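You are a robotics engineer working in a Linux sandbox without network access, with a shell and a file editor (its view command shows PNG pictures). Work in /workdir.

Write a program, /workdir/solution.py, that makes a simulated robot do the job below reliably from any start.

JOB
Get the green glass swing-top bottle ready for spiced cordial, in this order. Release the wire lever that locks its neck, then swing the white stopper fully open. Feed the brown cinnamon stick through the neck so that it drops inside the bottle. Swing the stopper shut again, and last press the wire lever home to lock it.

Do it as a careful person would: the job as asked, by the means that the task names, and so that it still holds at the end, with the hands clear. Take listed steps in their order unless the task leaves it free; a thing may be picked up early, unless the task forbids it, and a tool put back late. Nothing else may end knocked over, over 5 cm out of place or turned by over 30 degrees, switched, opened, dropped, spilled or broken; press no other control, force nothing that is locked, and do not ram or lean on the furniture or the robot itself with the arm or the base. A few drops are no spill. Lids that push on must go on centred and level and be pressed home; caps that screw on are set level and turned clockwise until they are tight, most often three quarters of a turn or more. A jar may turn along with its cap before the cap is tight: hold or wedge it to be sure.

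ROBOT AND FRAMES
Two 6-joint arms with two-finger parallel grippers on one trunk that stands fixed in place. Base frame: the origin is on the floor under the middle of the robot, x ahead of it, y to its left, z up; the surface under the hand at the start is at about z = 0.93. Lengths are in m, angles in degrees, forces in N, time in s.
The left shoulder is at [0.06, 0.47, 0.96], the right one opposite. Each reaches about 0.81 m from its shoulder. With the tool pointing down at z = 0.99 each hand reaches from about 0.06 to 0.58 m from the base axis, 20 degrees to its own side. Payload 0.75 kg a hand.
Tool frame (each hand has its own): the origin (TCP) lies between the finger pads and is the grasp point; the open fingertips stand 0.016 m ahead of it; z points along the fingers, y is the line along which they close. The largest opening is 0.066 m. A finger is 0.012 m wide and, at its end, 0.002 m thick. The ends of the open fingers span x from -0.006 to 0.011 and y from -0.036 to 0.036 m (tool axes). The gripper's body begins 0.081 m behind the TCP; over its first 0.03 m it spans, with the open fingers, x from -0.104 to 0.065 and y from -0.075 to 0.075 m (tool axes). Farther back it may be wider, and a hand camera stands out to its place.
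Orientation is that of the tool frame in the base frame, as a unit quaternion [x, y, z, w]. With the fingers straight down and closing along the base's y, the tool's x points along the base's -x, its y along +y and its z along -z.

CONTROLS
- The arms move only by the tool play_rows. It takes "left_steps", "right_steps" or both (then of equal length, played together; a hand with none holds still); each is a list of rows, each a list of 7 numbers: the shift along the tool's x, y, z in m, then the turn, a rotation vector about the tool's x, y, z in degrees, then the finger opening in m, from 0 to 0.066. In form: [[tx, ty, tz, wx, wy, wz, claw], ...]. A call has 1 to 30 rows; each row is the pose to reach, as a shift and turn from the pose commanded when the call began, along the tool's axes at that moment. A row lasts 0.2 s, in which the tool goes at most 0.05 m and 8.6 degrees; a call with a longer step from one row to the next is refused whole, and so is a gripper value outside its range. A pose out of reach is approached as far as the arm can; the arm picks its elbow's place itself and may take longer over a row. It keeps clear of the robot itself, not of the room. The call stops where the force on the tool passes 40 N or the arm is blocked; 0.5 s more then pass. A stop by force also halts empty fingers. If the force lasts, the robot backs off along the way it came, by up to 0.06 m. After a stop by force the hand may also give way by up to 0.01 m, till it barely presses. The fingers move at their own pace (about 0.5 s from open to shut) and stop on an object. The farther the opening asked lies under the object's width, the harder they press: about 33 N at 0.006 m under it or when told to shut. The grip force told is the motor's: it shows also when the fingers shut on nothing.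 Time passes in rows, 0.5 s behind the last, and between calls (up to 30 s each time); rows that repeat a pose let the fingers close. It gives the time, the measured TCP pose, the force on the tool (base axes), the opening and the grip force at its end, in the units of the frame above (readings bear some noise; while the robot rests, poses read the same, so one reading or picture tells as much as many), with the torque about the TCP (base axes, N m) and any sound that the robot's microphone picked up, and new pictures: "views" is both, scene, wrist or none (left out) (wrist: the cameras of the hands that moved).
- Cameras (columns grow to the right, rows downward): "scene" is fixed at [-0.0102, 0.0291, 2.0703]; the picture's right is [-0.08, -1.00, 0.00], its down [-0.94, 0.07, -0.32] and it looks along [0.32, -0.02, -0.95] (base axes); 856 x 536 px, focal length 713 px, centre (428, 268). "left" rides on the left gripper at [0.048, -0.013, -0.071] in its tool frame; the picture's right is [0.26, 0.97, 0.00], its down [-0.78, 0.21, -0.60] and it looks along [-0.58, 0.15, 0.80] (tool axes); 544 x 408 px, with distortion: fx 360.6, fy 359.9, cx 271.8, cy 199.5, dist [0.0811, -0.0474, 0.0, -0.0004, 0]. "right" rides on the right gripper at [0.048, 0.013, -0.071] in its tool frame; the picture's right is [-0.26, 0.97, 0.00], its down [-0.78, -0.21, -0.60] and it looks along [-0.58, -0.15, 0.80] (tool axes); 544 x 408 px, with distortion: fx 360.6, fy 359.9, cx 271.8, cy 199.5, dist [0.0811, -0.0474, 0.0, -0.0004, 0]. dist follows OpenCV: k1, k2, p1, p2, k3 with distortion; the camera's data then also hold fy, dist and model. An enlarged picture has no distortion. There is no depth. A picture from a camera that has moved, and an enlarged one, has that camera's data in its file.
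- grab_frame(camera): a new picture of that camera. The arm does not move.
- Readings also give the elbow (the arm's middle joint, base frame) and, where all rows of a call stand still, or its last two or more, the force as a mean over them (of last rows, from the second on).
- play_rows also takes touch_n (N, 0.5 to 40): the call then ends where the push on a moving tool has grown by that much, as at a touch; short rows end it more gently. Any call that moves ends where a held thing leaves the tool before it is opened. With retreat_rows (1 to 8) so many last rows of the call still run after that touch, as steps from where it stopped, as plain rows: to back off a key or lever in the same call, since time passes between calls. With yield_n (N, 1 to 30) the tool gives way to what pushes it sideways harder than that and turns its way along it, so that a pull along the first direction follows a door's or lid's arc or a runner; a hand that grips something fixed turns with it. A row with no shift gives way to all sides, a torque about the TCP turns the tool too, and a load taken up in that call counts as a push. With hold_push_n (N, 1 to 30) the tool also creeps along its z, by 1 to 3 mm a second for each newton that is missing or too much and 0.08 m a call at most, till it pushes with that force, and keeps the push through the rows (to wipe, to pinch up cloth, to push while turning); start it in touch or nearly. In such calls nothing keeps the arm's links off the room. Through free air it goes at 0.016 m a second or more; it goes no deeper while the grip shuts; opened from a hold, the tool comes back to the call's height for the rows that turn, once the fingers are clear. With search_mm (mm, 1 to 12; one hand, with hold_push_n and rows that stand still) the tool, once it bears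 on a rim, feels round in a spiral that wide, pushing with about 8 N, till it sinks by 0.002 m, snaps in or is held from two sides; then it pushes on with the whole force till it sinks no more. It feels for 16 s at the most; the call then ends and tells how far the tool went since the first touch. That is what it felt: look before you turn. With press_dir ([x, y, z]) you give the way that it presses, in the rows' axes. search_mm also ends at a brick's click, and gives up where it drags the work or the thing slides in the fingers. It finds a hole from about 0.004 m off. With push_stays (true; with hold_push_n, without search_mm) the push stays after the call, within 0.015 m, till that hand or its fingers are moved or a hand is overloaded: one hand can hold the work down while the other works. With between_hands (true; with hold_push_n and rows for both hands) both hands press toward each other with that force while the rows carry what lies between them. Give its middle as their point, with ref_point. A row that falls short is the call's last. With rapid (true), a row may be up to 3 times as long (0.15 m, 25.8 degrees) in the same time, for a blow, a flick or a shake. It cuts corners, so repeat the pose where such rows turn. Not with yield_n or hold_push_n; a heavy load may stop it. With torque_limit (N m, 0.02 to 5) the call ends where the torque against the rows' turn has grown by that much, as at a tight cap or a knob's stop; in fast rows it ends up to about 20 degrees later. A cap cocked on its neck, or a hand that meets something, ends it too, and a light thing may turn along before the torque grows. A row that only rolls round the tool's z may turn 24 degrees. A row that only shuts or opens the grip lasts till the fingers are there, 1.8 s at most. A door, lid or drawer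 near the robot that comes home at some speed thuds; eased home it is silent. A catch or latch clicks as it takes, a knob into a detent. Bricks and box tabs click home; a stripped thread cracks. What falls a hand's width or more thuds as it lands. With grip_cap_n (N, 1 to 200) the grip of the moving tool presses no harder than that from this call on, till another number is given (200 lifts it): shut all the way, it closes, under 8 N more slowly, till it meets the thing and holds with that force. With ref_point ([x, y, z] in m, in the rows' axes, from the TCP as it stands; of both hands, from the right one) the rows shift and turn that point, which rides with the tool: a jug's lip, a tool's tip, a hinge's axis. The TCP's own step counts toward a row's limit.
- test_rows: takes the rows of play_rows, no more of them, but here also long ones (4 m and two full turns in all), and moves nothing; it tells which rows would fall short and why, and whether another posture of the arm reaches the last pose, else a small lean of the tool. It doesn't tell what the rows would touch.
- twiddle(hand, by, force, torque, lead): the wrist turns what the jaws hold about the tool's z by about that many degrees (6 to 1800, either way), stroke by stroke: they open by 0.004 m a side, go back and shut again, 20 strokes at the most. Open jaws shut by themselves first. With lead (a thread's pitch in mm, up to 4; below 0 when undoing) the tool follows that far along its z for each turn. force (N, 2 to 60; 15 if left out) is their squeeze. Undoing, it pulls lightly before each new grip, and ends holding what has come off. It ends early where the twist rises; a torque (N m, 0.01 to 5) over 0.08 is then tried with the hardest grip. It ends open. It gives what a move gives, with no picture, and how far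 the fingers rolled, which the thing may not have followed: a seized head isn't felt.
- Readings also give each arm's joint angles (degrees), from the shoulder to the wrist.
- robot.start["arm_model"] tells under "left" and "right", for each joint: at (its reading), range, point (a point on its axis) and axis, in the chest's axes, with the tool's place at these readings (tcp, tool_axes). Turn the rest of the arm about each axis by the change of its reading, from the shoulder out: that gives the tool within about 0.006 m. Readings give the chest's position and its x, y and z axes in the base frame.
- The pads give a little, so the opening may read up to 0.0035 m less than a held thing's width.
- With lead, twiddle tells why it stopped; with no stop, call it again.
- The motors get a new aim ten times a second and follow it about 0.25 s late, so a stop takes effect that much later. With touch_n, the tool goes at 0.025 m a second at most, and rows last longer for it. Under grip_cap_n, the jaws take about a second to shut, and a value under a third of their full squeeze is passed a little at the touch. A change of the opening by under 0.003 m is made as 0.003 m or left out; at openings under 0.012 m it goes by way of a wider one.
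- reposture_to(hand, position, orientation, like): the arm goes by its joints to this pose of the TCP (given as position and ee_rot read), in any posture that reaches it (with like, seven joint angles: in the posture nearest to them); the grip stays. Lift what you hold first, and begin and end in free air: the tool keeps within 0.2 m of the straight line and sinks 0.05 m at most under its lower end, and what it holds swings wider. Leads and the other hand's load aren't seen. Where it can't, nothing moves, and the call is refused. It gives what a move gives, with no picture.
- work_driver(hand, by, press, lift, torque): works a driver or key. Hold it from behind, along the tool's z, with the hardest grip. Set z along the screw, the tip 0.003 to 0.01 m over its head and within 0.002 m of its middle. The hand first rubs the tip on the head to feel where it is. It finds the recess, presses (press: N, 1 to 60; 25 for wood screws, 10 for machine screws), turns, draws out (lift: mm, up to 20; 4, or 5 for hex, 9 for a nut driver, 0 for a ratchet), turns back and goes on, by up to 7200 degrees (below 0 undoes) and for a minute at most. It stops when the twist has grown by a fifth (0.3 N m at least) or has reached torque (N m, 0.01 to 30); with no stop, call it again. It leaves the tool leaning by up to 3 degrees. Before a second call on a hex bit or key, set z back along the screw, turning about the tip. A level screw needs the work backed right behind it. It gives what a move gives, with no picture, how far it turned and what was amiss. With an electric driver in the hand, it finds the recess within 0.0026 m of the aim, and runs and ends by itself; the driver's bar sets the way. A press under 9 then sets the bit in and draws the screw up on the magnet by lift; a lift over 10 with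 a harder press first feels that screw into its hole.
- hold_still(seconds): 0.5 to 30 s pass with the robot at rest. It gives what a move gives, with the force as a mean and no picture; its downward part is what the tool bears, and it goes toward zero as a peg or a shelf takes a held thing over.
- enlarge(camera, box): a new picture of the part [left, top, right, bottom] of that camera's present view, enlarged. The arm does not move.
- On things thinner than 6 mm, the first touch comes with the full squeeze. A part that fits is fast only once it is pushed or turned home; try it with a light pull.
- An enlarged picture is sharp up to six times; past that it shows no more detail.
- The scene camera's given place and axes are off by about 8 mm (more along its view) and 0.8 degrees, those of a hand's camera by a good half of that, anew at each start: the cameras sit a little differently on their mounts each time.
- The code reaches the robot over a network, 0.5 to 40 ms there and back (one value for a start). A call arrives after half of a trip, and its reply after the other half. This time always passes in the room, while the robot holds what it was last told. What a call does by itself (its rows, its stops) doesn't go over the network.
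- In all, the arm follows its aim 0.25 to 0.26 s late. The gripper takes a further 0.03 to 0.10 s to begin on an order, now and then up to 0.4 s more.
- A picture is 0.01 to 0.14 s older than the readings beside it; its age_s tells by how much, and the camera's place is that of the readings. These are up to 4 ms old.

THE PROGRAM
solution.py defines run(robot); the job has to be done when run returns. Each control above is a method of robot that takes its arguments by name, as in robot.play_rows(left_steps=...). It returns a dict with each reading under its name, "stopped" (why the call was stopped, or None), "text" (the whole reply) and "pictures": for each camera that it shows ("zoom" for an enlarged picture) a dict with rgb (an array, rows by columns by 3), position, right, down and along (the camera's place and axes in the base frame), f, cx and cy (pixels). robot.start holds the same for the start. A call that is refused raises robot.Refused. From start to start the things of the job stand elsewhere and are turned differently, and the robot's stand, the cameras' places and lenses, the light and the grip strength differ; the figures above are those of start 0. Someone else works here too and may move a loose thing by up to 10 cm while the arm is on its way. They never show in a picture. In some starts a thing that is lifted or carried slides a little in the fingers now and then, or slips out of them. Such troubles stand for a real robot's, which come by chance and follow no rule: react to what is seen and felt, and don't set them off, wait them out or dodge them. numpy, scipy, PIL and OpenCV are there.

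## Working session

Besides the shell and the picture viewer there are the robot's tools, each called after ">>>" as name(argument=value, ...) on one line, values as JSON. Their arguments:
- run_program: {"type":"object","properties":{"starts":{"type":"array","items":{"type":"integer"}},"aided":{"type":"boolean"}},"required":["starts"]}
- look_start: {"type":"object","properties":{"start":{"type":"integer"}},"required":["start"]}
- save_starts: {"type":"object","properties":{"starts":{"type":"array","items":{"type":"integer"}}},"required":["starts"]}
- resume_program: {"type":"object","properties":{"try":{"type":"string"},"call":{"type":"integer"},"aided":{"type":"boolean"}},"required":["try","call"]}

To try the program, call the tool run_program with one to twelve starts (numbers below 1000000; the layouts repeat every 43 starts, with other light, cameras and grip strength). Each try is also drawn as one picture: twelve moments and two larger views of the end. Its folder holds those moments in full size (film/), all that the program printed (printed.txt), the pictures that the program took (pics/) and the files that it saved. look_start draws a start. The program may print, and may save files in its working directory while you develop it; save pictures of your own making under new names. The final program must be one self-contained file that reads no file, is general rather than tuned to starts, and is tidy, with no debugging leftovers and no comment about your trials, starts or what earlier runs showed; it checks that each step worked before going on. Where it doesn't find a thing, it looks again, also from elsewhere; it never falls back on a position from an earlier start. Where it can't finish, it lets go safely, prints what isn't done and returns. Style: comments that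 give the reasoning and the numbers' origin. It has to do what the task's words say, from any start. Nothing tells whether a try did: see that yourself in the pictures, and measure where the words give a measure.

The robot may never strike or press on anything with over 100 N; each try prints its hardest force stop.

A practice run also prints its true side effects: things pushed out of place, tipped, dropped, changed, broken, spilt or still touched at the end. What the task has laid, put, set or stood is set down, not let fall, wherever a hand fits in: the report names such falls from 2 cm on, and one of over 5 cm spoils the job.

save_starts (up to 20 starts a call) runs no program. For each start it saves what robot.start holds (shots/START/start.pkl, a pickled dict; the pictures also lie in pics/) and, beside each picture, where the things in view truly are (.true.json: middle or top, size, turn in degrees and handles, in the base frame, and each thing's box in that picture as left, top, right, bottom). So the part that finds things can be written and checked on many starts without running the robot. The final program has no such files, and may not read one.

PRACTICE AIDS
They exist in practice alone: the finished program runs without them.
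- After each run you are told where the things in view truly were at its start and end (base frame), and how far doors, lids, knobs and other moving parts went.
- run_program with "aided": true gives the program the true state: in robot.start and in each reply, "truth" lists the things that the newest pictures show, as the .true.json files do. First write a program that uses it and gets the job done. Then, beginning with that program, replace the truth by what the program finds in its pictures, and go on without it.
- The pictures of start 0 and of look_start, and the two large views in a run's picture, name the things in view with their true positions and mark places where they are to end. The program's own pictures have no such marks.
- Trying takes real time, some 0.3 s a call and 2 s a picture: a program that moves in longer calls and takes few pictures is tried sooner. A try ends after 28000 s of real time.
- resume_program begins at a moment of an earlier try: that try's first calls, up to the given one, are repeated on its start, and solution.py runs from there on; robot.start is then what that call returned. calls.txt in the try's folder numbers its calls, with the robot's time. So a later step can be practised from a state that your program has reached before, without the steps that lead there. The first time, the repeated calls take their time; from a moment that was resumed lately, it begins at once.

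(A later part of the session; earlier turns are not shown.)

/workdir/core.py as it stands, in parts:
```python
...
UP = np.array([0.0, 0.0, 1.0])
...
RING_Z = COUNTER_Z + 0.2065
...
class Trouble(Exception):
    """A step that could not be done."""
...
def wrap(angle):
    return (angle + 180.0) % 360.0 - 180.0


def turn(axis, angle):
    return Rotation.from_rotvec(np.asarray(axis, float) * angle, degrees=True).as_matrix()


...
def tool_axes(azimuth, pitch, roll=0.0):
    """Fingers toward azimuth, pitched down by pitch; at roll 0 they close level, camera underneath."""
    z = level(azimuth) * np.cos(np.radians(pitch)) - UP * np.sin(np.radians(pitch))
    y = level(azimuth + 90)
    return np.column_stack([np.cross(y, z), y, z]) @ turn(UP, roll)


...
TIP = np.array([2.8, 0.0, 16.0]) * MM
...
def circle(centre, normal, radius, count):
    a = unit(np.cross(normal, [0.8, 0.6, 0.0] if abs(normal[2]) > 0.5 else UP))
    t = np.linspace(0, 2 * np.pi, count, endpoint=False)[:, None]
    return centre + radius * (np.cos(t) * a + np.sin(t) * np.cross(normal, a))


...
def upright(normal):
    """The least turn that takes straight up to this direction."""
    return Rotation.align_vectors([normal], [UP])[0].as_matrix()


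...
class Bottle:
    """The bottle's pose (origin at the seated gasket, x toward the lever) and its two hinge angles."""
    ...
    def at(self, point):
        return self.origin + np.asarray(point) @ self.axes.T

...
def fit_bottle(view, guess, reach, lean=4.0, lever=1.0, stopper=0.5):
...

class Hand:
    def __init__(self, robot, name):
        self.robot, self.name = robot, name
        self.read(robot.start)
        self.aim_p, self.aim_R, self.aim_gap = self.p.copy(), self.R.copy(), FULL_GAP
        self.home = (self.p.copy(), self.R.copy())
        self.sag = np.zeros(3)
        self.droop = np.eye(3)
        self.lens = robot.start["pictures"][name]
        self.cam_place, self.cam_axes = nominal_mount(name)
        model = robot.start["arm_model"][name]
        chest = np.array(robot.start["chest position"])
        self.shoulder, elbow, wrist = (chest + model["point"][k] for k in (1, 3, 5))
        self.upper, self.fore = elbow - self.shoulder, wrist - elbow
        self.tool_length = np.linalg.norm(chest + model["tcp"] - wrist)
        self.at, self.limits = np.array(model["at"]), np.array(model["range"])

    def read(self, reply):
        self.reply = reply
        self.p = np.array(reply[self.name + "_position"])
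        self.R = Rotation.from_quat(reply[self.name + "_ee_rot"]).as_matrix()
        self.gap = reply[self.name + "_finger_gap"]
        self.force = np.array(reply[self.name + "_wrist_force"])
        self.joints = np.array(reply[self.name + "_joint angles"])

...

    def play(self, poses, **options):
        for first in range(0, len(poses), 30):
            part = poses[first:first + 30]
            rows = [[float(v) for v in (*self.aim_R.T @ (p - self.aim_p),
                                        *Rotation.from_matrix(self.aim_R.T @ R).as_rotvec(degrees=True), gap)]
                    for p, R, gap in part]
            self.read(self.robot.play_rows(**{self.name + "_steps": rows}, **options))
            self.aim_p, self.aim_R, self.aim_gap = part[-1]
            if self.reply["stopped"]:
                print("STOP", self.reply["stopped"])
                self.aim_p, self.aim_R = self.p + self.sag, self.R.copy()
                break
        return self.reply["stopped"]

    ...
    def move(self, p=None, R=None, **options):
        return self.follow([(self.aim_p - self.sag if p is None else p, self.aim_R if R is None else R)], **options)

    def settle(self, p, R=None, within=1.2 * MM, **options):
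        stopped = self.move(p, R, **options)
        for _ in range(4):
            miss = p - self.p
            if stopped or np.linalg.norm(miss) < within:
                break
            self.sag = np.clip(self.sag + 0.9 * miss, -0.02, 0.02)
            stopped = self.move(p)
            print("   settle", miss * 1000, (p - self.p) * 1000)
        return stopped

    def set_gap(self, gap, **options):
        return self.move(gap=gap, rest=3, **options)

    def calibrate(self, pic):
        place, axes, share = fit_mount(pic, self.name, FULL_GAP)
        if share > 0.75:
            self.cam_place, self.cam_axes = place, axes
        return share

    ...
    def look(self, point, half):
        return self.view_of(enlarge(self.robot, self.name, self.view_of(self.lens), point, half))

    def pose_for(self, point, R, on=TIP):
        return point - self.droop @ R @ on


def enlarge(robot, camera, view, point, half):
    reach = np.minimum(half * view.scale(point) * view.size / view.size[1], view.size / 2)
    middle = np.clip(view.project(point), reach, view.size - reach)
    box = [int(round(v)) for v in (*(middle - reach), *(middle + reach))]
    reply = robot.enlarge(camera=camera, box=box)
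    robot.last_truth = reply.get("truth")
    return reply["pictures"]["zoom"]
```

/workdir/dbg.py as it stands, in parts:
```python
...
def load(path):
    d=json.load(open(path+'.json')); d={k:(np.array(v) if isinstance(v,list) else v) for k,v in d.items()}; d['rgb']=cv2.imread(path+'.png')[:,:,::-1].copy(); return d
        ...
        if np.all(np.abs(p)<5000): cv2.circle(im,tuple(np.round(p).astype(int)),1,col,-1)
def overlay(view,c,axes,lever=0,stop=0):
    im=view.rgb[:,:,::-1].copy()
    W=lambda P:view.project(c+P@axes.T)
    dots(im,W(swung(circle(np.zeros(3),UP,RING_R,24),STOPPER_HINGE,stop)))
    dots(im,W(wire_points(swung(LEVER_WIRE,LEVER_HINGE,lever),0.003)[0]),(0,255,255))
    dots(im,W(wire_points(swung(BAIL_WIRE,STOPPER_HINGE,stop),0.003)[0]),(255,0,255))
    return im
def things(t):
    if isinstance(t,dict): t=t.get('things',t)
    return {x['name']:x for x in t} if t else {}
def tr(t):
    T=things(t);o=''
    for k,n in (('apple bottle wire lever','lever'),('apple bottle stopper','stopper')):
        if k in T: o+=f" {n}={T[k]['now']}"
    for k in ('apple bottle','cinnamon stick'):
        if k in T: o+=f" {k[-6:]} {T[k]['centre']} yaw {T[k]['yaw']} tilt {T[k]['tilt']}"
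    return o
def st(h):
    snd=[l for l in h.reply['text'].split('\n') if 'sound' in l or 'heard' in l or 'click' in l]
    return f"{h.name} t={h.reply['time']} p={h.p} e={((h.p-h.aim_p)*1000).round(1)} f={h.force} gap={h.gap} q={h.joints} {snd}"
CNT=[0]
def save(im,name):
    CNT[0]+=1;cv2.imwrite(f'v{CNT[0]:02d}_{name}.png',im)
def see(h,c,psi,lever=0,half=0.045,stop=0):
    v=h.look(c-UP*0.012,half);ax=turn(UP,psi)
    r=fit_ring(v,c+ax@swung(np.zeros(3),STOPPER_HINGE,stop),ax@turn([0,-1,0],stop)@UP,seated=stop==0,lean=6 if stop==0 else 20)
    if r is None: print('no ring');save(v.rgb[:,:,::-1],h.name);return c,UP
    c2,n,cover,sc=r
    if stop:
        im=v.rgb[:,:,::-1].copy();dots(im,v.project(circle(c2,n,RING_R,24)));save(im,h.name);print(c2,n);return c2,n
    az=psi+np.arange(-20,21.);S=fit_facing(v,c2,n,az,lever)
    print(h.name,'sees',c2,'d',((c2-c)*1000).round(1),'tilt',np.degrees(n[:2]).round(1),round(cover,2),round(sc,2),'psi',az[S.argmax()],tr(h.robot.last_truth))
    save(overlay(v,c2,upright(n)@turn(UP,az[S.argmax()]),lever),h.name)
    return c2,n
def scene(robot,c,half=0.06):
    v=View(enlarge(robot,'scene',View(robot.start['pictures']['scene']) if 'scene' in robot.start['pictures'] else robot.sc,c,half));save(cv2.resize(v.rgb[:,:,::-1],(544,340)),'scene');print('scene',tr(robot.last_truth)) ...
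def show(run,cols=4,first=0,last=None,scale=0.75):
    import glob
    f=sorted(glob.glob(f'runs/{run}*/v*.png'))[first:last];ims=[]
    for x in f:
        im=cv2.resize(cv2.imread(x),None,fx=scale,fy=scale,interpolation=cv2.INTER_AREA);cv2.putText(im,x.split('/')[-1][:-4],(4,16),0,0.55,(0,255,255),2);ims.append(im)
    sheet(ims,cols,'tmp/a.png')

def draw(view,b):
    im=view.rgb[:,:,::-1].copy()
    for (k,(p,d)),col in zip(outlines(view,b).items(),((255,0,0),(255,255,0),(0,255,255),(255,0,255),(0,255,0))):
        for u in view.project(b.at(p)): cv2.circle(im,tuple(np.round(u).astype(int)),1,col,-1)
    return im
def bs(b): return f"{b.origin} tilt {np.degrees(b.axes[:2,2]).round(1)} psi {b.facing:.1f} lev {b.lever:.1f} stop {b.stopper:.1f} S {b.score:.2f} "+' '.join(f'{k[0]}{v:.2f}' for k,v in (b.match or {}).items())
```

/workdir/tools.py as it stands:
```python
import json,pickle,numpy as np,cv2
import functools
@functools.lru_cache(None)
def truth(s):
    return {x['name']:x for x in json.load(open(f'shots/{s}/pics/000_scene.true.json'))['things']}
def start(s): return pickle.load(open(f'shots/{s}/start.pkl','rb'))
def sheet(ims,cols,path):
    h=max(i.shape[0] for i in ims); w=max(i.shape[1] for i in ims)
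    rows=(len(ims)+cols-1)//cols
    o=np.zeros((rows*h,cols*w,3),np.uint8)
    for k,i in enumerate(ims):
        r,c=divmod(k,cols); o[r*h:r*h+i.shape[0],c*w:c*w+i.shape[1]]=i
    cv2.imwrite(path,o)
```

```bash
cd /workdir; python3 - <<'E'
s=open('dbg.py').read()
a=s.index('def overlay'); b=s.index('def things')
s=s[:a]+s[b:]
a=s.index('def see('); b=s.index('def scene')
s=s[:a]+s[b:]
s+='''

import pickle,os,glob,sys
class Tape:
    """records replies; when resumed, replays those of the run named in tmp/resume.txt"""
    def __init__(self,robot):
        self.r=robot;self.Refused=robot.Refused;self.queue=[];self.n=0;self.last_truth=None
        self.start=robot.start
        self.f=open('tape.pkl','wb')
        if robot.start['time']>0:
            name,call=open('/workdir/tmp/resume.txt').read().split()
            f=open(glob.glob(f'/workdir/runs/{name}*/tape.pkl')[0],'rb');items=[]
            try:
                while True: items.append(pickle.load(f))
            except EOFError: pass
            self.start=items[0];self.queue=items[1:int(call)+1]
            assert abs(self.queue[-1][1]['time']-robot.start['time'])<0.3,(self.queue[-1][1]['time'],robot.start['time'])
            self.out=sys.stdout;sys.stdout=open(os.devnull,'w')
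        pickle.dump(self.start,self.f);self.f.flush()
    def __getattr__(self,name):
        def call(**kw):
            if self.queue:
                n,rep=self.queue.pop(0)
                if not self.queue: sys.stdout=self.out;print('-- live from call',self.n+2)
                assert n==name,(n,name,self.n)
            else: rep=getattr(self.r,name)(**kw)
            self.n+=1;pickle.dump((name,rep),self.f);self.f.flush()
            if rep.get('truth'): self.last_truth=rep['truth']
            return rep
        return call
def see(h,b,reach=0.012,half=0.055,lever=1.0,stopper=0.5,lean=4.0,level_it=True):
    v=h.look(b.at([0,0,-0.018]),half);n=fit_bottle(v,b,reach,lean,lever,stopper)
    if n is None: save(v.rgb[:,:,::-1],h.name);raise Trouble('no fit')
    save(draw(v,n),h.name)
    print(f'#{h.robot.n} v{CNT[0]}',h.name[0],'d',((n.origin-b.origin)*1000).round(1),bs(n),tr(h.robot.last_truth))
    if n.score<0.22 or np.linalg.norm(n.origin-b.origin)>reach+0.012: raise Trouble('bad fit')
    if level_it:
        fix=upright(n.axes[:,2]).T;h.droop=fix@h.droop
        n.origin=h.p+fix@(n.origin-h.p);n.axes=fix@n.axes
    return n
'''
s=s.replace("def st(h):\n    snd=[l for l in h.reply['text'].split('\\n') if 'sound' in l or 'heard' in l or 'click' in l]\n    return f\"{h.name} t={h.reply['time']}","def st(h):\n    snd=[l for l in h.reply['text'].split('\\n') if 'sound' in l or 'heard' in l or 'click' in l]\n    return f\"#{h.robot.n} {h.name[0]} t={h.reply['time']}")
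s=s.replace("""o+=f" {k[-6:]} {T[k]['centre']} yaw {T[k]['yaw']} tilt {T[k]['tilt']}\"""","""o+=f" {k[-6:]} {T[k]['centre']} y{T[k]['yaw']} t{T[k]['tilt']}\"""")
open('dbg.py','w').write(s)
s=open('core.py').read()
s=s.replace('''            print("   settle", miss * 1000, (p - self.p) * 1000)\n''','')
s=s.replace('''    robot.last_truth = reply.get("truth")\n''','')
open('core.py','w').write(s)
E
cat > solution.py <<'E'
import sys
sys.path.insert(0,'/workdir')
from dbg import *
def run(robot):
    robot=Tape(robot)
    T=things(robot.start['truth']);b=T['apple bottle'];c=np.array([*b['centre'][:2],RING_Z]);psi=wrap(b['yaw']-90)
    L,R=Hand(robot,'left'),Hand(robot,'right')
    for h in (L,R): print(h.calibrate(h.lens),h.cam_place)
    A=tool_axes(-85,0);bl=Bottle(c,turn(UP,psi))
    for d,reach in ((0.11,0.035),(0.055,0.015)):
        L.settle(L.pose_for(bl.origin-UP*0.062-A[:,2]*d,A),A);print(st(L))
        bl=see(L,bl,reach)
    L.settle(L.pose_for(bl.origin-UP*0.062,A,[0.0028,0,0.004]),step=0.01);print(st(L));bl=see(L,bl)
    L.set_gap(0.0);print(st(L));bl=see(L,bl);scene(robot,c)
    A=tool_axes(psi-90,0,90);br=Bottle(c,turn(UP,psi))
    low=TIP-[0,0.033,0]
    for y,reach in ((0.09,0.035),(0.035,0.015)):
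        R.settle(R.pose_for(br.at([0.0285,y,-0.047]),A,low),A);print(st(R))
        br=see(R,br,reach)
    R.settle(R.pose_for(br.at([0.030,0.016,-0.047]),A,low),step=0.01);print(st(R));br=see(R,br);scene(robot,c)
    R.settle(R.pose_for(br.at([0.030,-0.004,-0.047]),A,low),step=0.005);print(st(R));br=see(R,br);scene(robot,c)
    for x,z in ((0.030,-0.041),(0.031,-0.035),(0.033,-0.028),(0.035,-0.018),(0.035,-0.008)):
        R.move(R.pose_for(br.at([x,-0.004,z]),A,low),step=0.003);print(z,st(R));L.read(R.reply);print(L.force);br=see(R,br,lever=15)
    R.move(R.pose_for(br.at([0.04,0.04,-0.016]),A,low),step=0.01);br=see(R,br,lever=15);scene(robot,c)
E
```

```text
(no output)
```

>>> run_program(starts=[16], aided=true)

```text
start 16: the program ran to its end; ended at 47 s after 50 calls; force stops 0; side effects: swing bottle is still touched; picture: runs/009_start16/film.png
truly, at the start (base frame, m): apple bottle wire lever middle [0.369, 0.012, 1.107], turned to -0.0 degrees (shut 0.0, open 60.0); apple bottle stopper middle [0.385, 0.006, 1.142], turned to -0.0 degrees (shut 0.0, open 130.0); cinnamon stick middle [0.451, -0.047, 0.934], turned 0.0 degrees; apple bottle middle [0.384, 0.006, 1.032], turned -112.0 degrees; pistachio middle [0.676, 0.484, 0.941], turned -33.0 degrees; pistachio middle [0.674, 0.516, 0.941], turned -148.0 degrees; grey bowl middle [0.685, 0.497, 0.962], turned 0.0 degrees; pistachio middle [0.684, 0.469, 0.942], turned 30.0 degrees; pistachio middle [0.686, 0.497, 0.941], turned 92.0 degrees; pistachio middle [0.685, 0.531, 0.943], turned 116.0 degrees; grounds cup middle [0.686, -0.45, 0.967], turned -90.0 degrees; coffee mill middle [0.71, -0.45, 1.011], turned -90.0 degrees; pistachio middle [0.694, 0.483, 0.942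], turned 19.0 degrees; pistachio middle [0.693, 0.51, 0.941], turned 145.0 degrees
truly, at the end (base frame, m): apple bottle wire lever middle [0.366, 0.015, 1.112], turned to 14.5 degrees (shut 0.0, open 60.0); apple bottle stopper middle [0.385, 0.008, 1.142], turned to -0.0 degrees (shut 0.0, open 130.0); cinnamon stick middle [0.451, -0.047, 0.934], turned 0.0 degrees; apple bottle middle [0.383, 0.008, 1.033], turned -111.0 degrees; drawer unit top drawer middle [0.519, 0.068, 0.762], slid to 0.0 (shut 0.0, open 0.4)
truly, parts that move: apple bottle wire lever turns from 0 (shut) to 60 (open) degrees: -0 at the start, -0 to 14.5 on the way, 14.5 at the end; apple bottle stopper turns from 0 (shut) to 130 (open) degrees: -0 at the start, -0 to -0 on the way, -0 at the end; drawer unit top drawer slides from 0 (shut) to 400 (open) mm: 0 at the start, 0 to 0 on the way, 0 at the end; coffee mill crank turns from 0 (shut) to 360 (open) degrees: -0 at the start, -0 to -0 on the way, -0 at the end
tle [0.389, 0.012, 1.033] y-111.0 t0  stick [0.451, -0.047, 0.934] y0.0 t0
scene  lever=2.3 stopper=-0.0 bottle [0.389, 0.012, 1.033] y-111.0 t0  stick [0.451, -0.047, 0.934] y0.0 t0
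-0.041 #38 r t=37.3 p=[0.3469 0.0155 1.1289] e=[ 6.7 -8.4  9. ] f=[ -6.  -20.3   2.8] gap=0.0651 q=[ 55.3   6.8   0.  108.1 155.   28.3 -67.9] []
[3.5 4.5 0.3]
#39 v12 r d [0.7 0.4 0.1] [0.3823 0.0206 1.1384] tilt [-0.6 -0.2] psi 161.8 lev 2.6 stop -1.0 S 0.45 c0.30 g0.19 l0.53 b0.54 r0.68  lever=3.4 stopper=-0.0 bottle [0.389, 0.012, 1.033] y-111.0 t0  stick [0.451, -0.047, 0.934] y0.0 t0
-0.035 #40 r t=38.9 p=[0.3468 0.0174 1.1299] e=[ 6.5 -7.2  4.2] f=[ -6.9 -19.8   1. ] gap=0.0654 q=[ 55.5   6.8   0.  107.4 154.4  27.1 -67.3] []
[ 3.8  5.3 -0.9]
#41 v13 r d [0.2 0.1 0. ] [0.3826 0.0208 1.1381] tilt [0.2 0.4] psi 161.8 lev 4.2 stop -1.0 S 0.45 c0.31 g0.15 l0.52 b0.56 r0.70  lever=4.9 stopper=-0.0 bottle [0.39, 0.012, 1.033] y-111.0 t0  stick [0.451, -0.047, 0.934] y0.0 t0
-0.028 #42 r t=40.7 p=[0.3472 0.0185 1.1302] e=[ 8.7 -6.5 -2.6] f=[ -0.8 -13.6  -1.8] gap=0.0651 q=[ 55.7   6.8   0.  106.9 153.9  26.  -66.8] []
[ 1.7  3.8 -0.3]
#43 v14 r d [0.4 0.2 0. ] [0.3829 0.0209 1.1382] tilt [0.5 0.5] psi 161.7 lev 5.1 stop -1.0 S 0.46 c0.28 g0.19 l0.52 b0.59 r0.69  lever=5.5 stopper=-0.0 bottle [0.39, 0.012, 1.033] y-111.0 t0  stick [0.451, -0.047, 0.934] y0.0 t0
-0.018 #44 r t=42.7 p=[0.3483 0.02   1.1311] e=[ 11.7  -5.6 -11.9] f=[ -1.2 -15.   -4.1] gap=0.0657 q=[ 55.8   6.7   0.  106.  152.6  23.9 -65.5] []
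[3.3 8.3 0.3]
#45 v15 r d [1.2 0.8 0.4] [0.384  0.0216 1.1389] tilt [ 0.2 -0.2] psi 161.7 lev 4.6 stop -1.2 S 0.44 c0.30 g0.19 l0.48 b0.55 r0.67  lever=5.5 stopper=-0.0 bottle [0.391, 0.013, 1.033] y-110.0 t0  stick [0.451, -0.047, 0.934] y0.0 t0
-0.008 #46 r t=44.7 p=[0.3397 0.028  1.1366] e=[  2.1   1.5 -16.9] f=[-2.8 -7.  -7.4] gap=0.066 q=[ 56.9   6.7   0.  104.5 149.9  22.2 -62.3] []
[1.6 1.5 0.3]
#47 v16 r d [-4.4 -3.5  0.3] [0.3796 0.0181 1.1393] tilt [0.1 0.3] psi 161.0 lev 13.4 stop -1.2 S 0.47 c0.34 g0.19 l0.52 b0.56 r0.67  lever=14.1 stopper=-0.0 bottle [0.386, 0.009, 1.033] y-111.0 t1  stick [0.451, -0.047, 0.934] y0.0 t0
#49 v17 r d [-3.8 -1.1  1. ] [0.3758 0.017  1.1403] tilt [-0.5 -0.3] psi 160.9 lev 13.7 stop -1.0 S 0.47 c0.32 g0.24 l0.52 b0.61 r0.67  lever=14.5 stopper=-0.0 bottle [0.383, 0.008, 1.033] y-111.0 t1  stick [0.451, -0.047, 0.934] y0.0 t0
scene  lever=14.5 stopper=-0.0 bottle [0.383, 0.008, 1.033] y-111.0 t1  stick [0.451, -0.047, 0.934] y0.0 t0
```

```bash
cd /workdir; head -c 4200 runs/009_start16/printed.txt | cut -c1-230; python3 -c "
from dbg import *
show('009',4,0,None,0.7)"
```

```text
1.0 [ 0.0503 -0.0149 -0.0757]
0.9571428571428572 [ 0.0429  0.0125 -0.0632]
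#3 l t=6.1 p=[0.3731 0.1304 1.0771] e=[-0.6  0.1 -3.4] f=[-9.2  3.9 -1.2] gap=0.066 q=[  25.5    4.6    0.   121.1  108.5   65.3 -129.8] []
#4 v1 l d [-4.9 -9.2 -0. ] [ 0.3791 -0.0032  1.1365] tilt [-2.3  1. ] psi 156.4 lev 0.4 stop -0.3 S 0.45 c0.54 g0.45 l0.53 b0.35 r0.32  lever=-0.0 stopper=-0.0 bottle [0.384, 0.006, 1.032] y-112.0 t0  stick [0.451, -0.047, 0.934] 
#6 l t=8.3 p=[0.3762 0.0659 1.0746] e=[-1.9  2.7 -1.6] f=[-9.5  9.3 -0.1] gap=0.066 q=[  34.5   10.5    0.   113.4  114.2   57.7 -130.8] []
#7 v2 l d [-1.   3.1  1.4] [ 0.3805 -0.0011  1.1351] tilt [ 0.1 -1.7] psi 156.0 lev -0.4 stop -0.4 S 0.39 c0.50 g0.37 l0.42 b0.36 r0.24  lever=-0.0 stopper=-0.0 bottle [0.384, 0.006, 1.032] y-112.0 t0  stick [0.451, -0.047, 0.934]
#12 l t=14.6 p=[0.3791 0.0048 1.0739] e=[  2.5  -3.  -20.4] f=[ 2.9 -2.7 -7.8] gap=0.066 q=[  41.4   16.6    0.   103.4  115.8   50.  -127.8] []
#13 v3 l d [-0.6  3.5 -2.3] [0.3798 0.0042 1.1349] tilt [ 0.5 -0.4] psi 157.6 lev -0.6 stop -0.1 S 0.37 c0.47 g0.35 l0.44 b0.43 r0.09  lever=-0.0 stopper=-0.0 bottle [0.384, 0.006, 1.032] y-112.0 t0  stick [0.451, -0.047, 0.934] y
#14 l t=16.3 p=[0.3791 0.0052 1.0742] e=[  2.5  -2.6 -20.1] f=[ 1.6 -1.1 -1.8] gap=0.0515 q=[  41.3   16.5    0.   103.2  115.1   50.  -127.3] []
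#15 v4 l d [-0.7  0.8 -0.2] [0.3785 0.0054 1.1347] tilt [-0.2  0.2] psi 157.7 lev -0.5 stop -0.1 S 0.40 c0.48 g0.37 l0.52 b0.45 r0.08  lever=-0.0 stopper=-0.0 bottle [0.384, 0.006, 1.033] y-112.0 t0  stick [0.451, -0.047, 0.934] y
scene  lever=-0.0 stopper=-0.0 bottle [0.384, 0.006, 1.033] y-112.0 t0  stick [0.451, -0.047, 0.934] y0.0 t0
#18 r t=20.8 p=[ 0.3197 -0.0821  1.1222] e=[-0.  -1.2  0.4] f=[-0.6 -3.3  3.9] gap=0.066 q=[ 47.7  -9.3   0.  127.8 142.4  34.3 -58.1] []
#19 v6 r d [-8.7 10.6  1. ] [0.3753 0.0166 1.1375] tilt [ 2.1 -1.7] psi 160.4 lev -0.7 stop -0.2 S 0.48 c0.53 g0.36 l0.56 b0.48 r0.44  lever=-0.0 stopper=-0.0 bottle [0.383, 0.007, 1.033] y-112.0 t0  stick [0.451, -0.047, 0.934] y
#24 r t=26.1 p=[ 0.3333 -0.0203  1.1169] e=[  1.1   3.9 -21.4] f=[  0.3  -0.4 -10.5] gap=0.066 q=[ 53.    0.6   0.  116.1 146.8  28.4 -60.6] []
#25 v7 r d [ 1.4 -1.4  1.7] [0.3761 0.0156 1.1383] tilt [0.2 0. ] psi 160.3 lev -0.6 stop -0.4 S 0.49 c0.47 g0.26 l0.53 b0.58 r0.59  lever=-0.0 stopper=-0.0 bottle [0.384, 0.007, 1.033] y-112.0 t0  stick [0.451, -0.047, 0.934] y0.
#28 r t=29.6 p=[ 0.3377 -0.0035  1.1254] e=[ 0.  -1.3 -4.7] f=[-5.  -7.5  1.8] gap=0.066 q=[ 54.4   3.1   0.  112.3 150.3  27.9 -63.9] []
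#29 v8 r d [ 0.4 -0.1  0. ] [0.3765 0.0155 1.1385] tilt [-0.9 -0.5] psi 160.8 lev -0.4 stop -0.2 S 0.49 c0.38 g0.26 l0.57 b0.57 r0.63  lever=-0.0 stopper=-0.0 bottle [0.384, 0.007, 1.033] y-112.0 t0  stick [0.451, -0.047, 0.934] y
scene  lever=-0.0 stopper=-0.0 bottle [0.384, 0.007, 1.033] y-112.0 t0  stick [0.451, -0.047, 0.934] y0.0 t0
#35 r t=35.5 p=[0.3468 0.0138 1.128 ] e=[10.3 -6.  14.4] f=[ 5.1 -2.  12.7] gap=0.0648 q=[ 55.3   6.7   0.  108.7 156.2  29.1 -69.3] []
#36 v10 r d [ 5.2  4.7 -0.6] [0.3819 0.0203 1.1372] tilt [1.8 0.3] psi 161.4 lev 0.8 stop -0.9 S 0.44 c0.28 g0.18 l0.54 b0.56 r0.60  lever=2.3 stopper=-0.0 bottle [0.389, 0.012, 1.033] y-111.0 t0  stick [0.451, -0.047, 0.934] y0.0
scene  lever=2.3 stopper=-0.0 bottle [0.389, 0.012, 1.033] y-111.0 t0  stick [0.451, -0.047, 0.934] y0.0 t0
-0.041 #38 r t=37.3 p=[0.3469 0.0155 1.1289] e=[ 6.7 -8.4  9. ] f=[ -6.  -20.3   2.8] gap=0.0651 q=[ 55.3   6.8   0.  108.1 155.   28.3 -67.9] []
[3.5 4.5 0.3]
#39 v12 r d [0.7 0.4 0.1] [0.3823 0.0206 1.1384] tilt [-0.6 -0.2] psi 161.8 lev 2.6 stop -1.0 S 0.45 c0.30 g0.19 l0.53 b0.54 r0.68  lever=3.4 stopper=-0.0 bottle [0.389, 0.012, 1.033] y-111.0 t0  stick [0.451, -0.047, 0.934] y0.0 
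-0.035 #40 r t=38.9 p=[0.3468 0.0174 1.1299] e=[ 6.5 -7.2  4.2] f=[ -6.9 -19.8   1. ] gap=0.0654 q=[ 55.5   6.8   0.  107.4 154.4  27.1 -67.3] []
[ 3.8  5.3 -0.9]
#41 v13 r d [0.2 0.1 0. ] [0.3826 0.0208 1.1381] tilt [0.2 0.4] psi 161.8 lev 4.2 stop -1.0 S 0.45 c0.31 g0.15 l0.52 b0.56 r0.70  lever=4.9 stopper=-0.0 bottle [0.39, 0.012, 1.033] y-111.0 t0  stick [0.451, -0.047, 0.934] 
```

View /workdir/tmp/a.png

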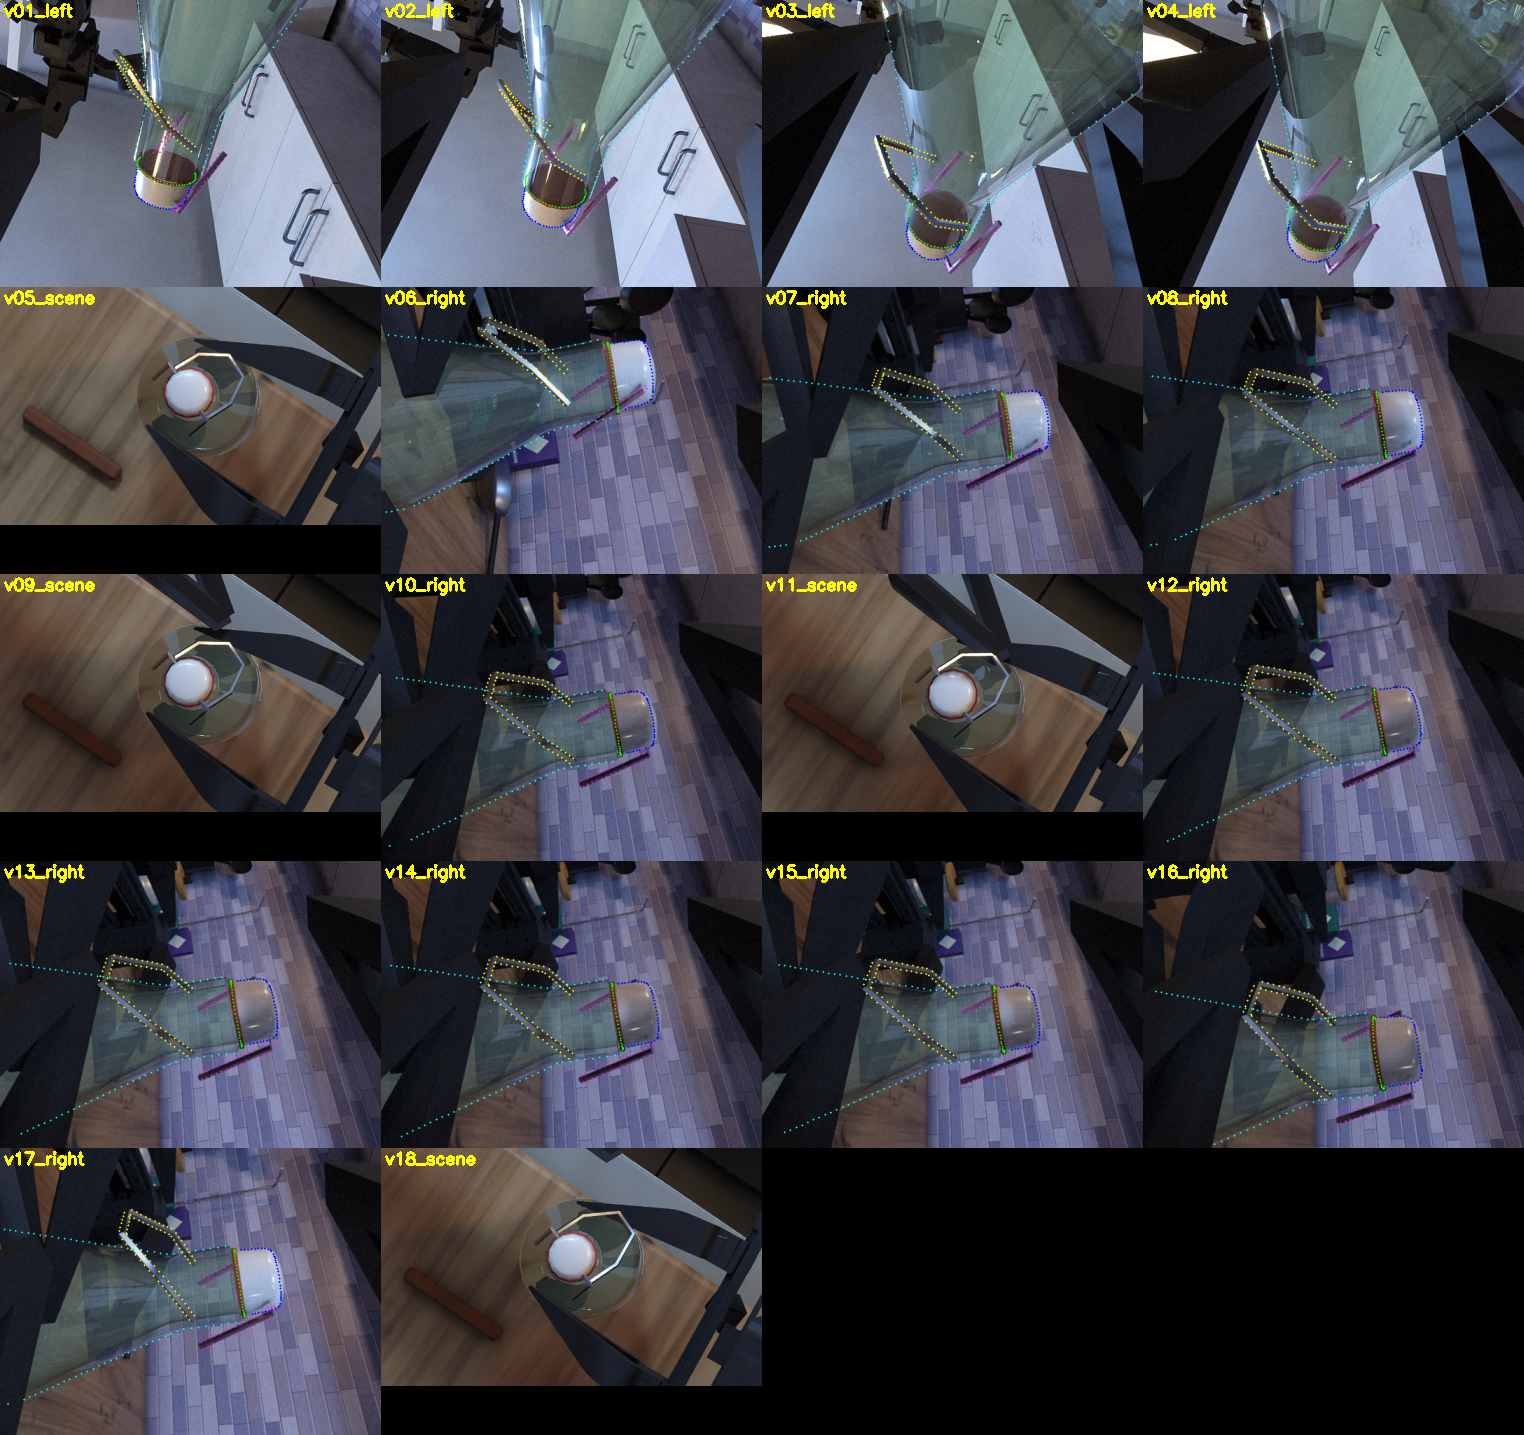

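```bash
cd /workdir; python3 - <<'E'
import pickle,numpy as np
np.set_printoptions(precision=4,suppress=True,linewidth=160)
s=pickle.load(open('shots/16/start.pkl','rb'))
for h in ('left','right'):
  for k,v in s['arm_model'][h].items(): print(h,k,np.array(v).tolist())
E
```

```text
left at [-0.01, -19.25, 0.0, 90.74, -0.06, 108.84, -0.24]
left range [[-175.0, 175.0], [-104.0, 70.0], [0.0, 0.0], [2.0, 178.0], [-175.0, 175.0], [-105.0, 126.0], [-175.0, 175.0]]
left point [[0.06, 0.47, -0.0481], [0.06, 0.47, 0.0], [0.06, 0.47, 0.0], [0.0173, 0.47, 0.3029], [0.207, 0.47, 0.3664], [0.3018, 0.47, 0.3981], [0.3012, 0.4701, 0.2934]]
left axis [[0.0, 0.0, -1.0], [-0.0002, 1.0, 0.0], [0.0, 0.0, 0.0], [-0.0002, 1.0, 0.0], [-0.9482, -0.0002, -0.3176], [-0.0005, 1.0, 0.001], [0.0057, -0.001, 1.0]]
left slides [False, False, False, False, False, False, False]
left tcp [0.3007, 0.4702, 0.1984]
left tool_axes [[-1.0, 0.0028, 0.0049], [0.0028, 1.0, 0.001], [-0.0049, 0.001, -1.0]]
right at [-0.04, -19.27, 0.0, 90.77, -0.13, 108.89, 0.11]
right range [[-175.0, 175.0], [-104.0, 70.0], [0.0, 0.0], [2.0, 178.0], [-175.0, 175.0], [-105.0, 126.0], [-175.0, 175.0]]
right point [[0.06, -0.47, -0.048], [0.06, -0.47, 0.0], [0.06, -0.47, 0.0], [0.0172, -0.47, 0.3028], [0.2069, -0.4701, 0.3663], [0.3017, -0.4702, 0.3981], [0.301, -0.4704, 0.2933]]
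right axis [[0.0, 0.0, 1.0], [0.0008, 1.0, 0.0], [0.0, 0.0, 0.0], [0.0008, 1.0, 0.0], [0.9483, -0.0007, 0.3174], [0.0015, 1.0, -0.0021], [-0.0068, -0.0021, -1.0]]
right slides [False, False, False, False, False, False, False]
right tcp [0.3004, -0.4706, 0.1983]
right tool_axes [[-1.0, 0.0043, 0.006], [0.0043, 1.0, -0.0021], [-0.006, -0.0021, -1.0]]
```

```bash
cd /workdir; python3 - <<'E'
s=open('core.py').read()
s=s.replace('''        self.at, self.limits = np.array(model["at"]), np.array(model["range"])
''','''        self.at, self.limits = np.array(model["at"]), np.array(model["range"])
        self.pivots, self.spindles = chest + model["point"], np.array(model["axis"])
        self.tcp, self.tcp_axes = chest + model["tcp"], Rotation.from_matrix(np.transpose(model["tool_axes"])).as_matrix()
''')
s=s.replace('''    def play(self, poses''','''    def forward(self, q):
        """The tool's pose at these joint angles, and its Jacobian (m and degrees, per degree)."""
        R, shift, pivots, spindles = np.eye(3), np.zeros(3), [], []
        for pivot, spindle, change in zip(self.pivots, self.spindles, q - self.at):
            pivots.append(R @ pivot + shift)
            spindles.append(R @ spindle)
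            R = R @ turn(spindle, change)
            shift = pivots[-1] - R @ pivot
        p = R @ self.tcp + shift
        return p, R @ self.tcp_axes, np.vstack([np.radians(np.cross(spindles, p - pivots)).T, np.transpose(spindles)])

    def solve(self, p, R, q):
        """The joint angles for a pose that lie next to q."""
        for _ in range(12):
            p0, R0, jacobian = self.forward(q)
            miss = np.r_[p - p0, Rotation.from_matrix(R @ R0.T).as_rotvec(degrees=True)]
            step = np.linalg.lstsq(jacobian * WEIGHT[:, None], miss * WEIGHT, rcond=1e-3)[0]
            q = q + step * min(1.0, 20.0 / (np.abs(step).max() + 1e-9))
            if np.abs(step).max() < 0.01:
                break
        return q

    def play(self, poses''')
s=s.replace('''class Hand:''','''WEIGHT = np.array([300.0, 300.0, 300.0, 1.0, 1.0, 1.0])


class Hand:''')
open('core.py','w').write(s)
E
cat > solution.py <<'E'
import sys
sys.path.insert(0,'/workdir')
from dbg import *
def run(robot):
    L,R=Hand(robot,'left'),Hand(robot,'right');log=[]
    for h,p,A in ((R,[0.33,-0.15,1.13],tool_axes(70,0,90)),(R,[0.40,-0.15,1.2],tool_axes(70,0,0)),(L,[0.40,0.2,1.1],tool_axes(-85,0)),(L,[0.52,0.22,1.1],tool_axes(-60,10))):
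        h.move(np.array(p),A)
        q0=h.solve(h.aim_p,h.aim_R,h.joints);print(q0,h.joints,h.solve(h.p,h.R,h.joints))
        seq=list(np.arange(0.5,4.1,0.5))+list(np.arange(3.5,-4.1,-0.5))+list(np.arange(-3.5,0.1,0.5))+[3,-3,0,0]
        for d in seq:
            q=q0+d*np.array([1,1,0,-1,1,1,1]);P,M,_=h.forward(q)
            h.move(P,M,rest=1)
            log.append((h.name,d,q,h.joints,h.solve(h.p,h.R,h.joints),h.force,h.p-P))
    pickle.dump(log,open('log.pkl','wb'))
E
```

```text
(no output)
```

>>> run_program(starts=[16])

```text
start 16: the program ran to its end; ended at 147 s after 148 calls; force stops 0; side effects: none; picture: runs/010_start16/film.png
truly, at the start (base frame, m): apple bottle wire lever middle [0.369, 0.012, 1.107], turned to -0.0 degrees (shut 0.0, open 60.0); apple bottle stopper middle [0.385, 0.006, 1.142], turned to -0.0 degrees (shut 0.0, open 130.0); cinnamon stick middle [0.451, -0.047, 0.934], turned 0.0 degrees; apple bottle middle [0.384, 0.006, 1.032], turned -112.0 degrees; pistachio middle [0.676, 0.484, 0.941], turned -33.0 degrees; pistachio middle [0.674, 0.516, 0.941], turned -148.0 degrees; grey bowl middle [0.685, 0.497, 0.962], turned 0.0 degrees; pistachio middle [0.684, 0.469, 0.942], turned 30.0 degrees; pistachio middle [0.686, 0.497, 0.941], turned 92.0 degrees; pistachio middle [0.685, 0.531, 0.943], turned 116.0 degrees; grounds cup middle [0.686, -0.45, 0.967], turned -90.0 degrees; coffee mill middle [0.71, -0.45, 1.011], turned -90.0 degrees; pistachio middle [0.694, 0.483, 0.942], turned 19.0 degrees; pistachio middle [0.693, 0.51, 0.941], turned 145.0 degrees
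truly, at the end (base frame, m): apple bottle wire lever middle [0.369, 0.012, 1.107], turned to -0.0 degrees (shut 0.0, open 60.0); apple bottle stopper middle [0.385, 0.006, 1.142], turned to -0.0 degrees (shut 0.0, open 130.0); cinnamon stick middle [0.451, -0.047, 0.934], turned 0.0 degrees; apple bottle middle [0.384, 0.006, 1.032], turned -112.0 degrees; foil ball middle [0.719, 0.352, 0.941], turned 3.0 degrees; tea strainer middle [0.811, 0.24, 0.94], turned -80.0 degrees; pistachio middle [0.684, 0.469, 0.942], turned 30.0 degrees; pistachio middle [0.7, 0.466, 0.942], turned 18.0 degrees; pistachio middle [0.676, 0.484, 0.941], turned -33.0 degrees; grey bowl middle [0.685, 0.497, 0.962], turned 0.0 degrees; pistachio middle [0.694, 0.483, 0.942], turned 19.0 degrees; vitamin c box middle [0.785, 0.425, 0.98], turned -65.0 degrees; pistachio middle [0.686, 0.497, 0.941], turned 92.0 degrees; pistachio middle [0.71, 0.482, 0.942], turned 25.0 degrees; pistachio middle [0.706, 0.497, 0.941], turned 97.0 degrees; pistachio middle [0.674, 0.516, 0.941], turned -148.0 degrees
truly, parts that move: apple bottle wire lever turns from 0 (shut) to 60 (open) degrees: -0 at the start, -0 to -0 on the way, -0 at the end; apple bottle stopper turns from 0 (shut) to 130 (open) degrees: -0 at the start, -0 to -0 on the way, -0 at the end; drawer unit top drawer slides from 0 (shut) to 400 (open) mm: 0 at the start, 0 to 0 on the way, 0 at the end
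[ 33.2556 -16.2688   0.     132.8823 120.9133  44.2692 -39.9628] [ 33.2 -16.6   0.  132.5 120.3  44.2 -39.7] [ 33.1947 -16.6092  -0.     132.4675 120.1948  44.207  -39.5389]
[  25.9809   -9.4577    0.      112.0396  102.6358   45.4066 -107.8081] [  26.3   -9.9    0.   112.7  102.2   45.  -107.7] [  26.272    -9.8867   -0.      112.5983  102.0338   44.976  -107.525 ]
[  12.3899    2.8486   -0.      118.5787   99.233    75.196  -122.6596] [  12.3    2.4    0.   119.    98.8   74.6 -122.3] [  12.2751    2.4253    0.      118.9779   98.6999   74.6831 -122.1852]
[  12.3983    6.6355   -0.      106.1509   97.5368   47.1776 -111.8776] [  12.1    6.4    0.   106.7   97.7   47.4 -112.3] [  12.09      6.4543   -0.      106.7129   97.6099   47.448  -112.2317]
```

```bash
cd /workdir; python3 - <<'E'
import pickle,numpy as np,cv2
np.set_printoptions(precision=2,suppress=True,linewidth=200)
log=pickle.load(open('runs/010_start16/log.pkl','rb'))
n=36
im=np.full((4*260,6*260,3),255,np.uint8)
for b in range(4):
    L=log[b*n:(b+1)*n]
    q=np.array([l[2] for l in L]);m=np.array([l[4] for l in L]);f=np.array([l[5] for l in L])
    q0=q[-1]
    for c,j in enumerate((0,1,3,4,5,6)):
        o=np.array([c*260+130,b*260+130])
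        cv2.line(im,tuple(o+[-120,120]),tuple(o+[120,-120]),(200,200,200),1)
        P=np.round(o+np.stack([q[:,j]-q0[j],-(m[:,j]-q0[j])],1)*28).astype(int)
        for k in range(n-1): cv2.line(im,tuple(P[k]),tuple(P[k+1]),(0,0,255) if k>=31 else (255,0,0),1);cv2.circle(im,tuple(P[k]),2,(0,0,0),-1)
    e=m-q
    print(L[0][0],'up',e[3:8].mean(0),'down',e[12:24].mean(0),'up',e[28:32].mean(0),'big',e[32],e[33],e[34])
    print('   f',f[3:8].mean(0),f[12:24].mean(0),f[28:32].mean(0), 'p', np.array([l[6] for l in L])[[6,20,30]]*1000)
cv2.imwrite('tmp/a.png',im)
E
```

```text
right up [ 0.05 -0.27 -0.    0.51 -0.47 -0.53 -0.22] down [ 0.31  1.29 -0.   -0.36 -0.   -0.23 -0.26] up [ 0.05 -0.26 -0.    0.66  0.03 -0.53 -0.75] big [ 0.14 -0.47  0.    0.61 -0.71 -0.96 -0.07] [ 0.08  1.11 -0.    0.03  0.27  0.21 -0.48] [-0.13 -0.33 -0.    1.03 -0.13 -0.18 -0.79]
   f [-10.12  -7.62  -1.54] [12.27  7.16 -1.33] [-9.98 -5.88 -1.57] p [[-1.26 -1.18 -4.09]
 [ 2.6   3.08 -5.84]
 [-0.68 -1.28 -3.71]]
right up [ 0.11 -0.33 -0.    0.58 -0.63 -0.61 -0.19] down [ 0.19  1.4  -0.   -0.37 -0.56  0.08  0.22] up [ 0.08 -0.36 -0.    0.5  -0.6  -0.62  0.02] big [-0.19 -0.22 -0.    0.74 -0.57 -0.18 -0.36] [ 0.28  1.65 -0.   -0.55 -0.71  0.19  0.28] [ 0.31 -0.45 -0.    0.75 -0.64 -1.01 -0.27]
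   f [-11.6   -6.36  -3.96] [13.24  6.09  1.16] [-10.55  -4.38  -3.7 ] p [[-1.03 -0.45 -4.17]
 [ 3.33  4.04 -9.69]
 [-0.57 -1.21 -1.87]]
left up [-0.19 -0.34  0.    0.27 -0.64 -0.55 -0.09] down [ 0.17  1.31  0.   -0.31 -0.2  -0.02  0.22] up [-0.11 -0.35  0.    0.34 -0.57 -0.53 -0.09] big [-0.45 -0.39  0.    0.82 -0.62 -0.32 -0.23] [-0.16  1.44  0.   -0.41 -0.53  0.6   0.32] [-0.42 -0.54  0.    0.4  -1.01 -0.45  0.13]
   f [-11.58   3.26   0.14] [12.83 -2.92 -3.25] [-11.95   2.58   0.07] p [[-1.02  1.16 -1.9 ]
 [ 2.55 -2.07 -7.94]
 [-0.86  0.52 -1.78]]
left up [-0.29 -0.3   0.    0.49 -0.46 -0.21 -0.19] down [ 0.15  1.58  0.   -0.32 -0.18  0.03  0.19] up [-0.28 -0.27  0.    0.32 -0.52 -0.22 -0.04] big [-0.4  -0.3   0.    0.52 -0.47 -0.11 -0.53] [-0.17  1.87 -0.   -0.78 -0.63  0.44  0.57] [-0.38 -0.33  0.    0.39 -0.85 -0.09 -0.11]
   f [-12.8    3.38  -0.78] [14.92 -2.7  -1.92] [-11.72   2.4   -0.92] p [[ -0.86   3.39  -2.25]
 [  3.36  -2.62 -11.14]
 [ -0.2    2.88  -0.91]]
```

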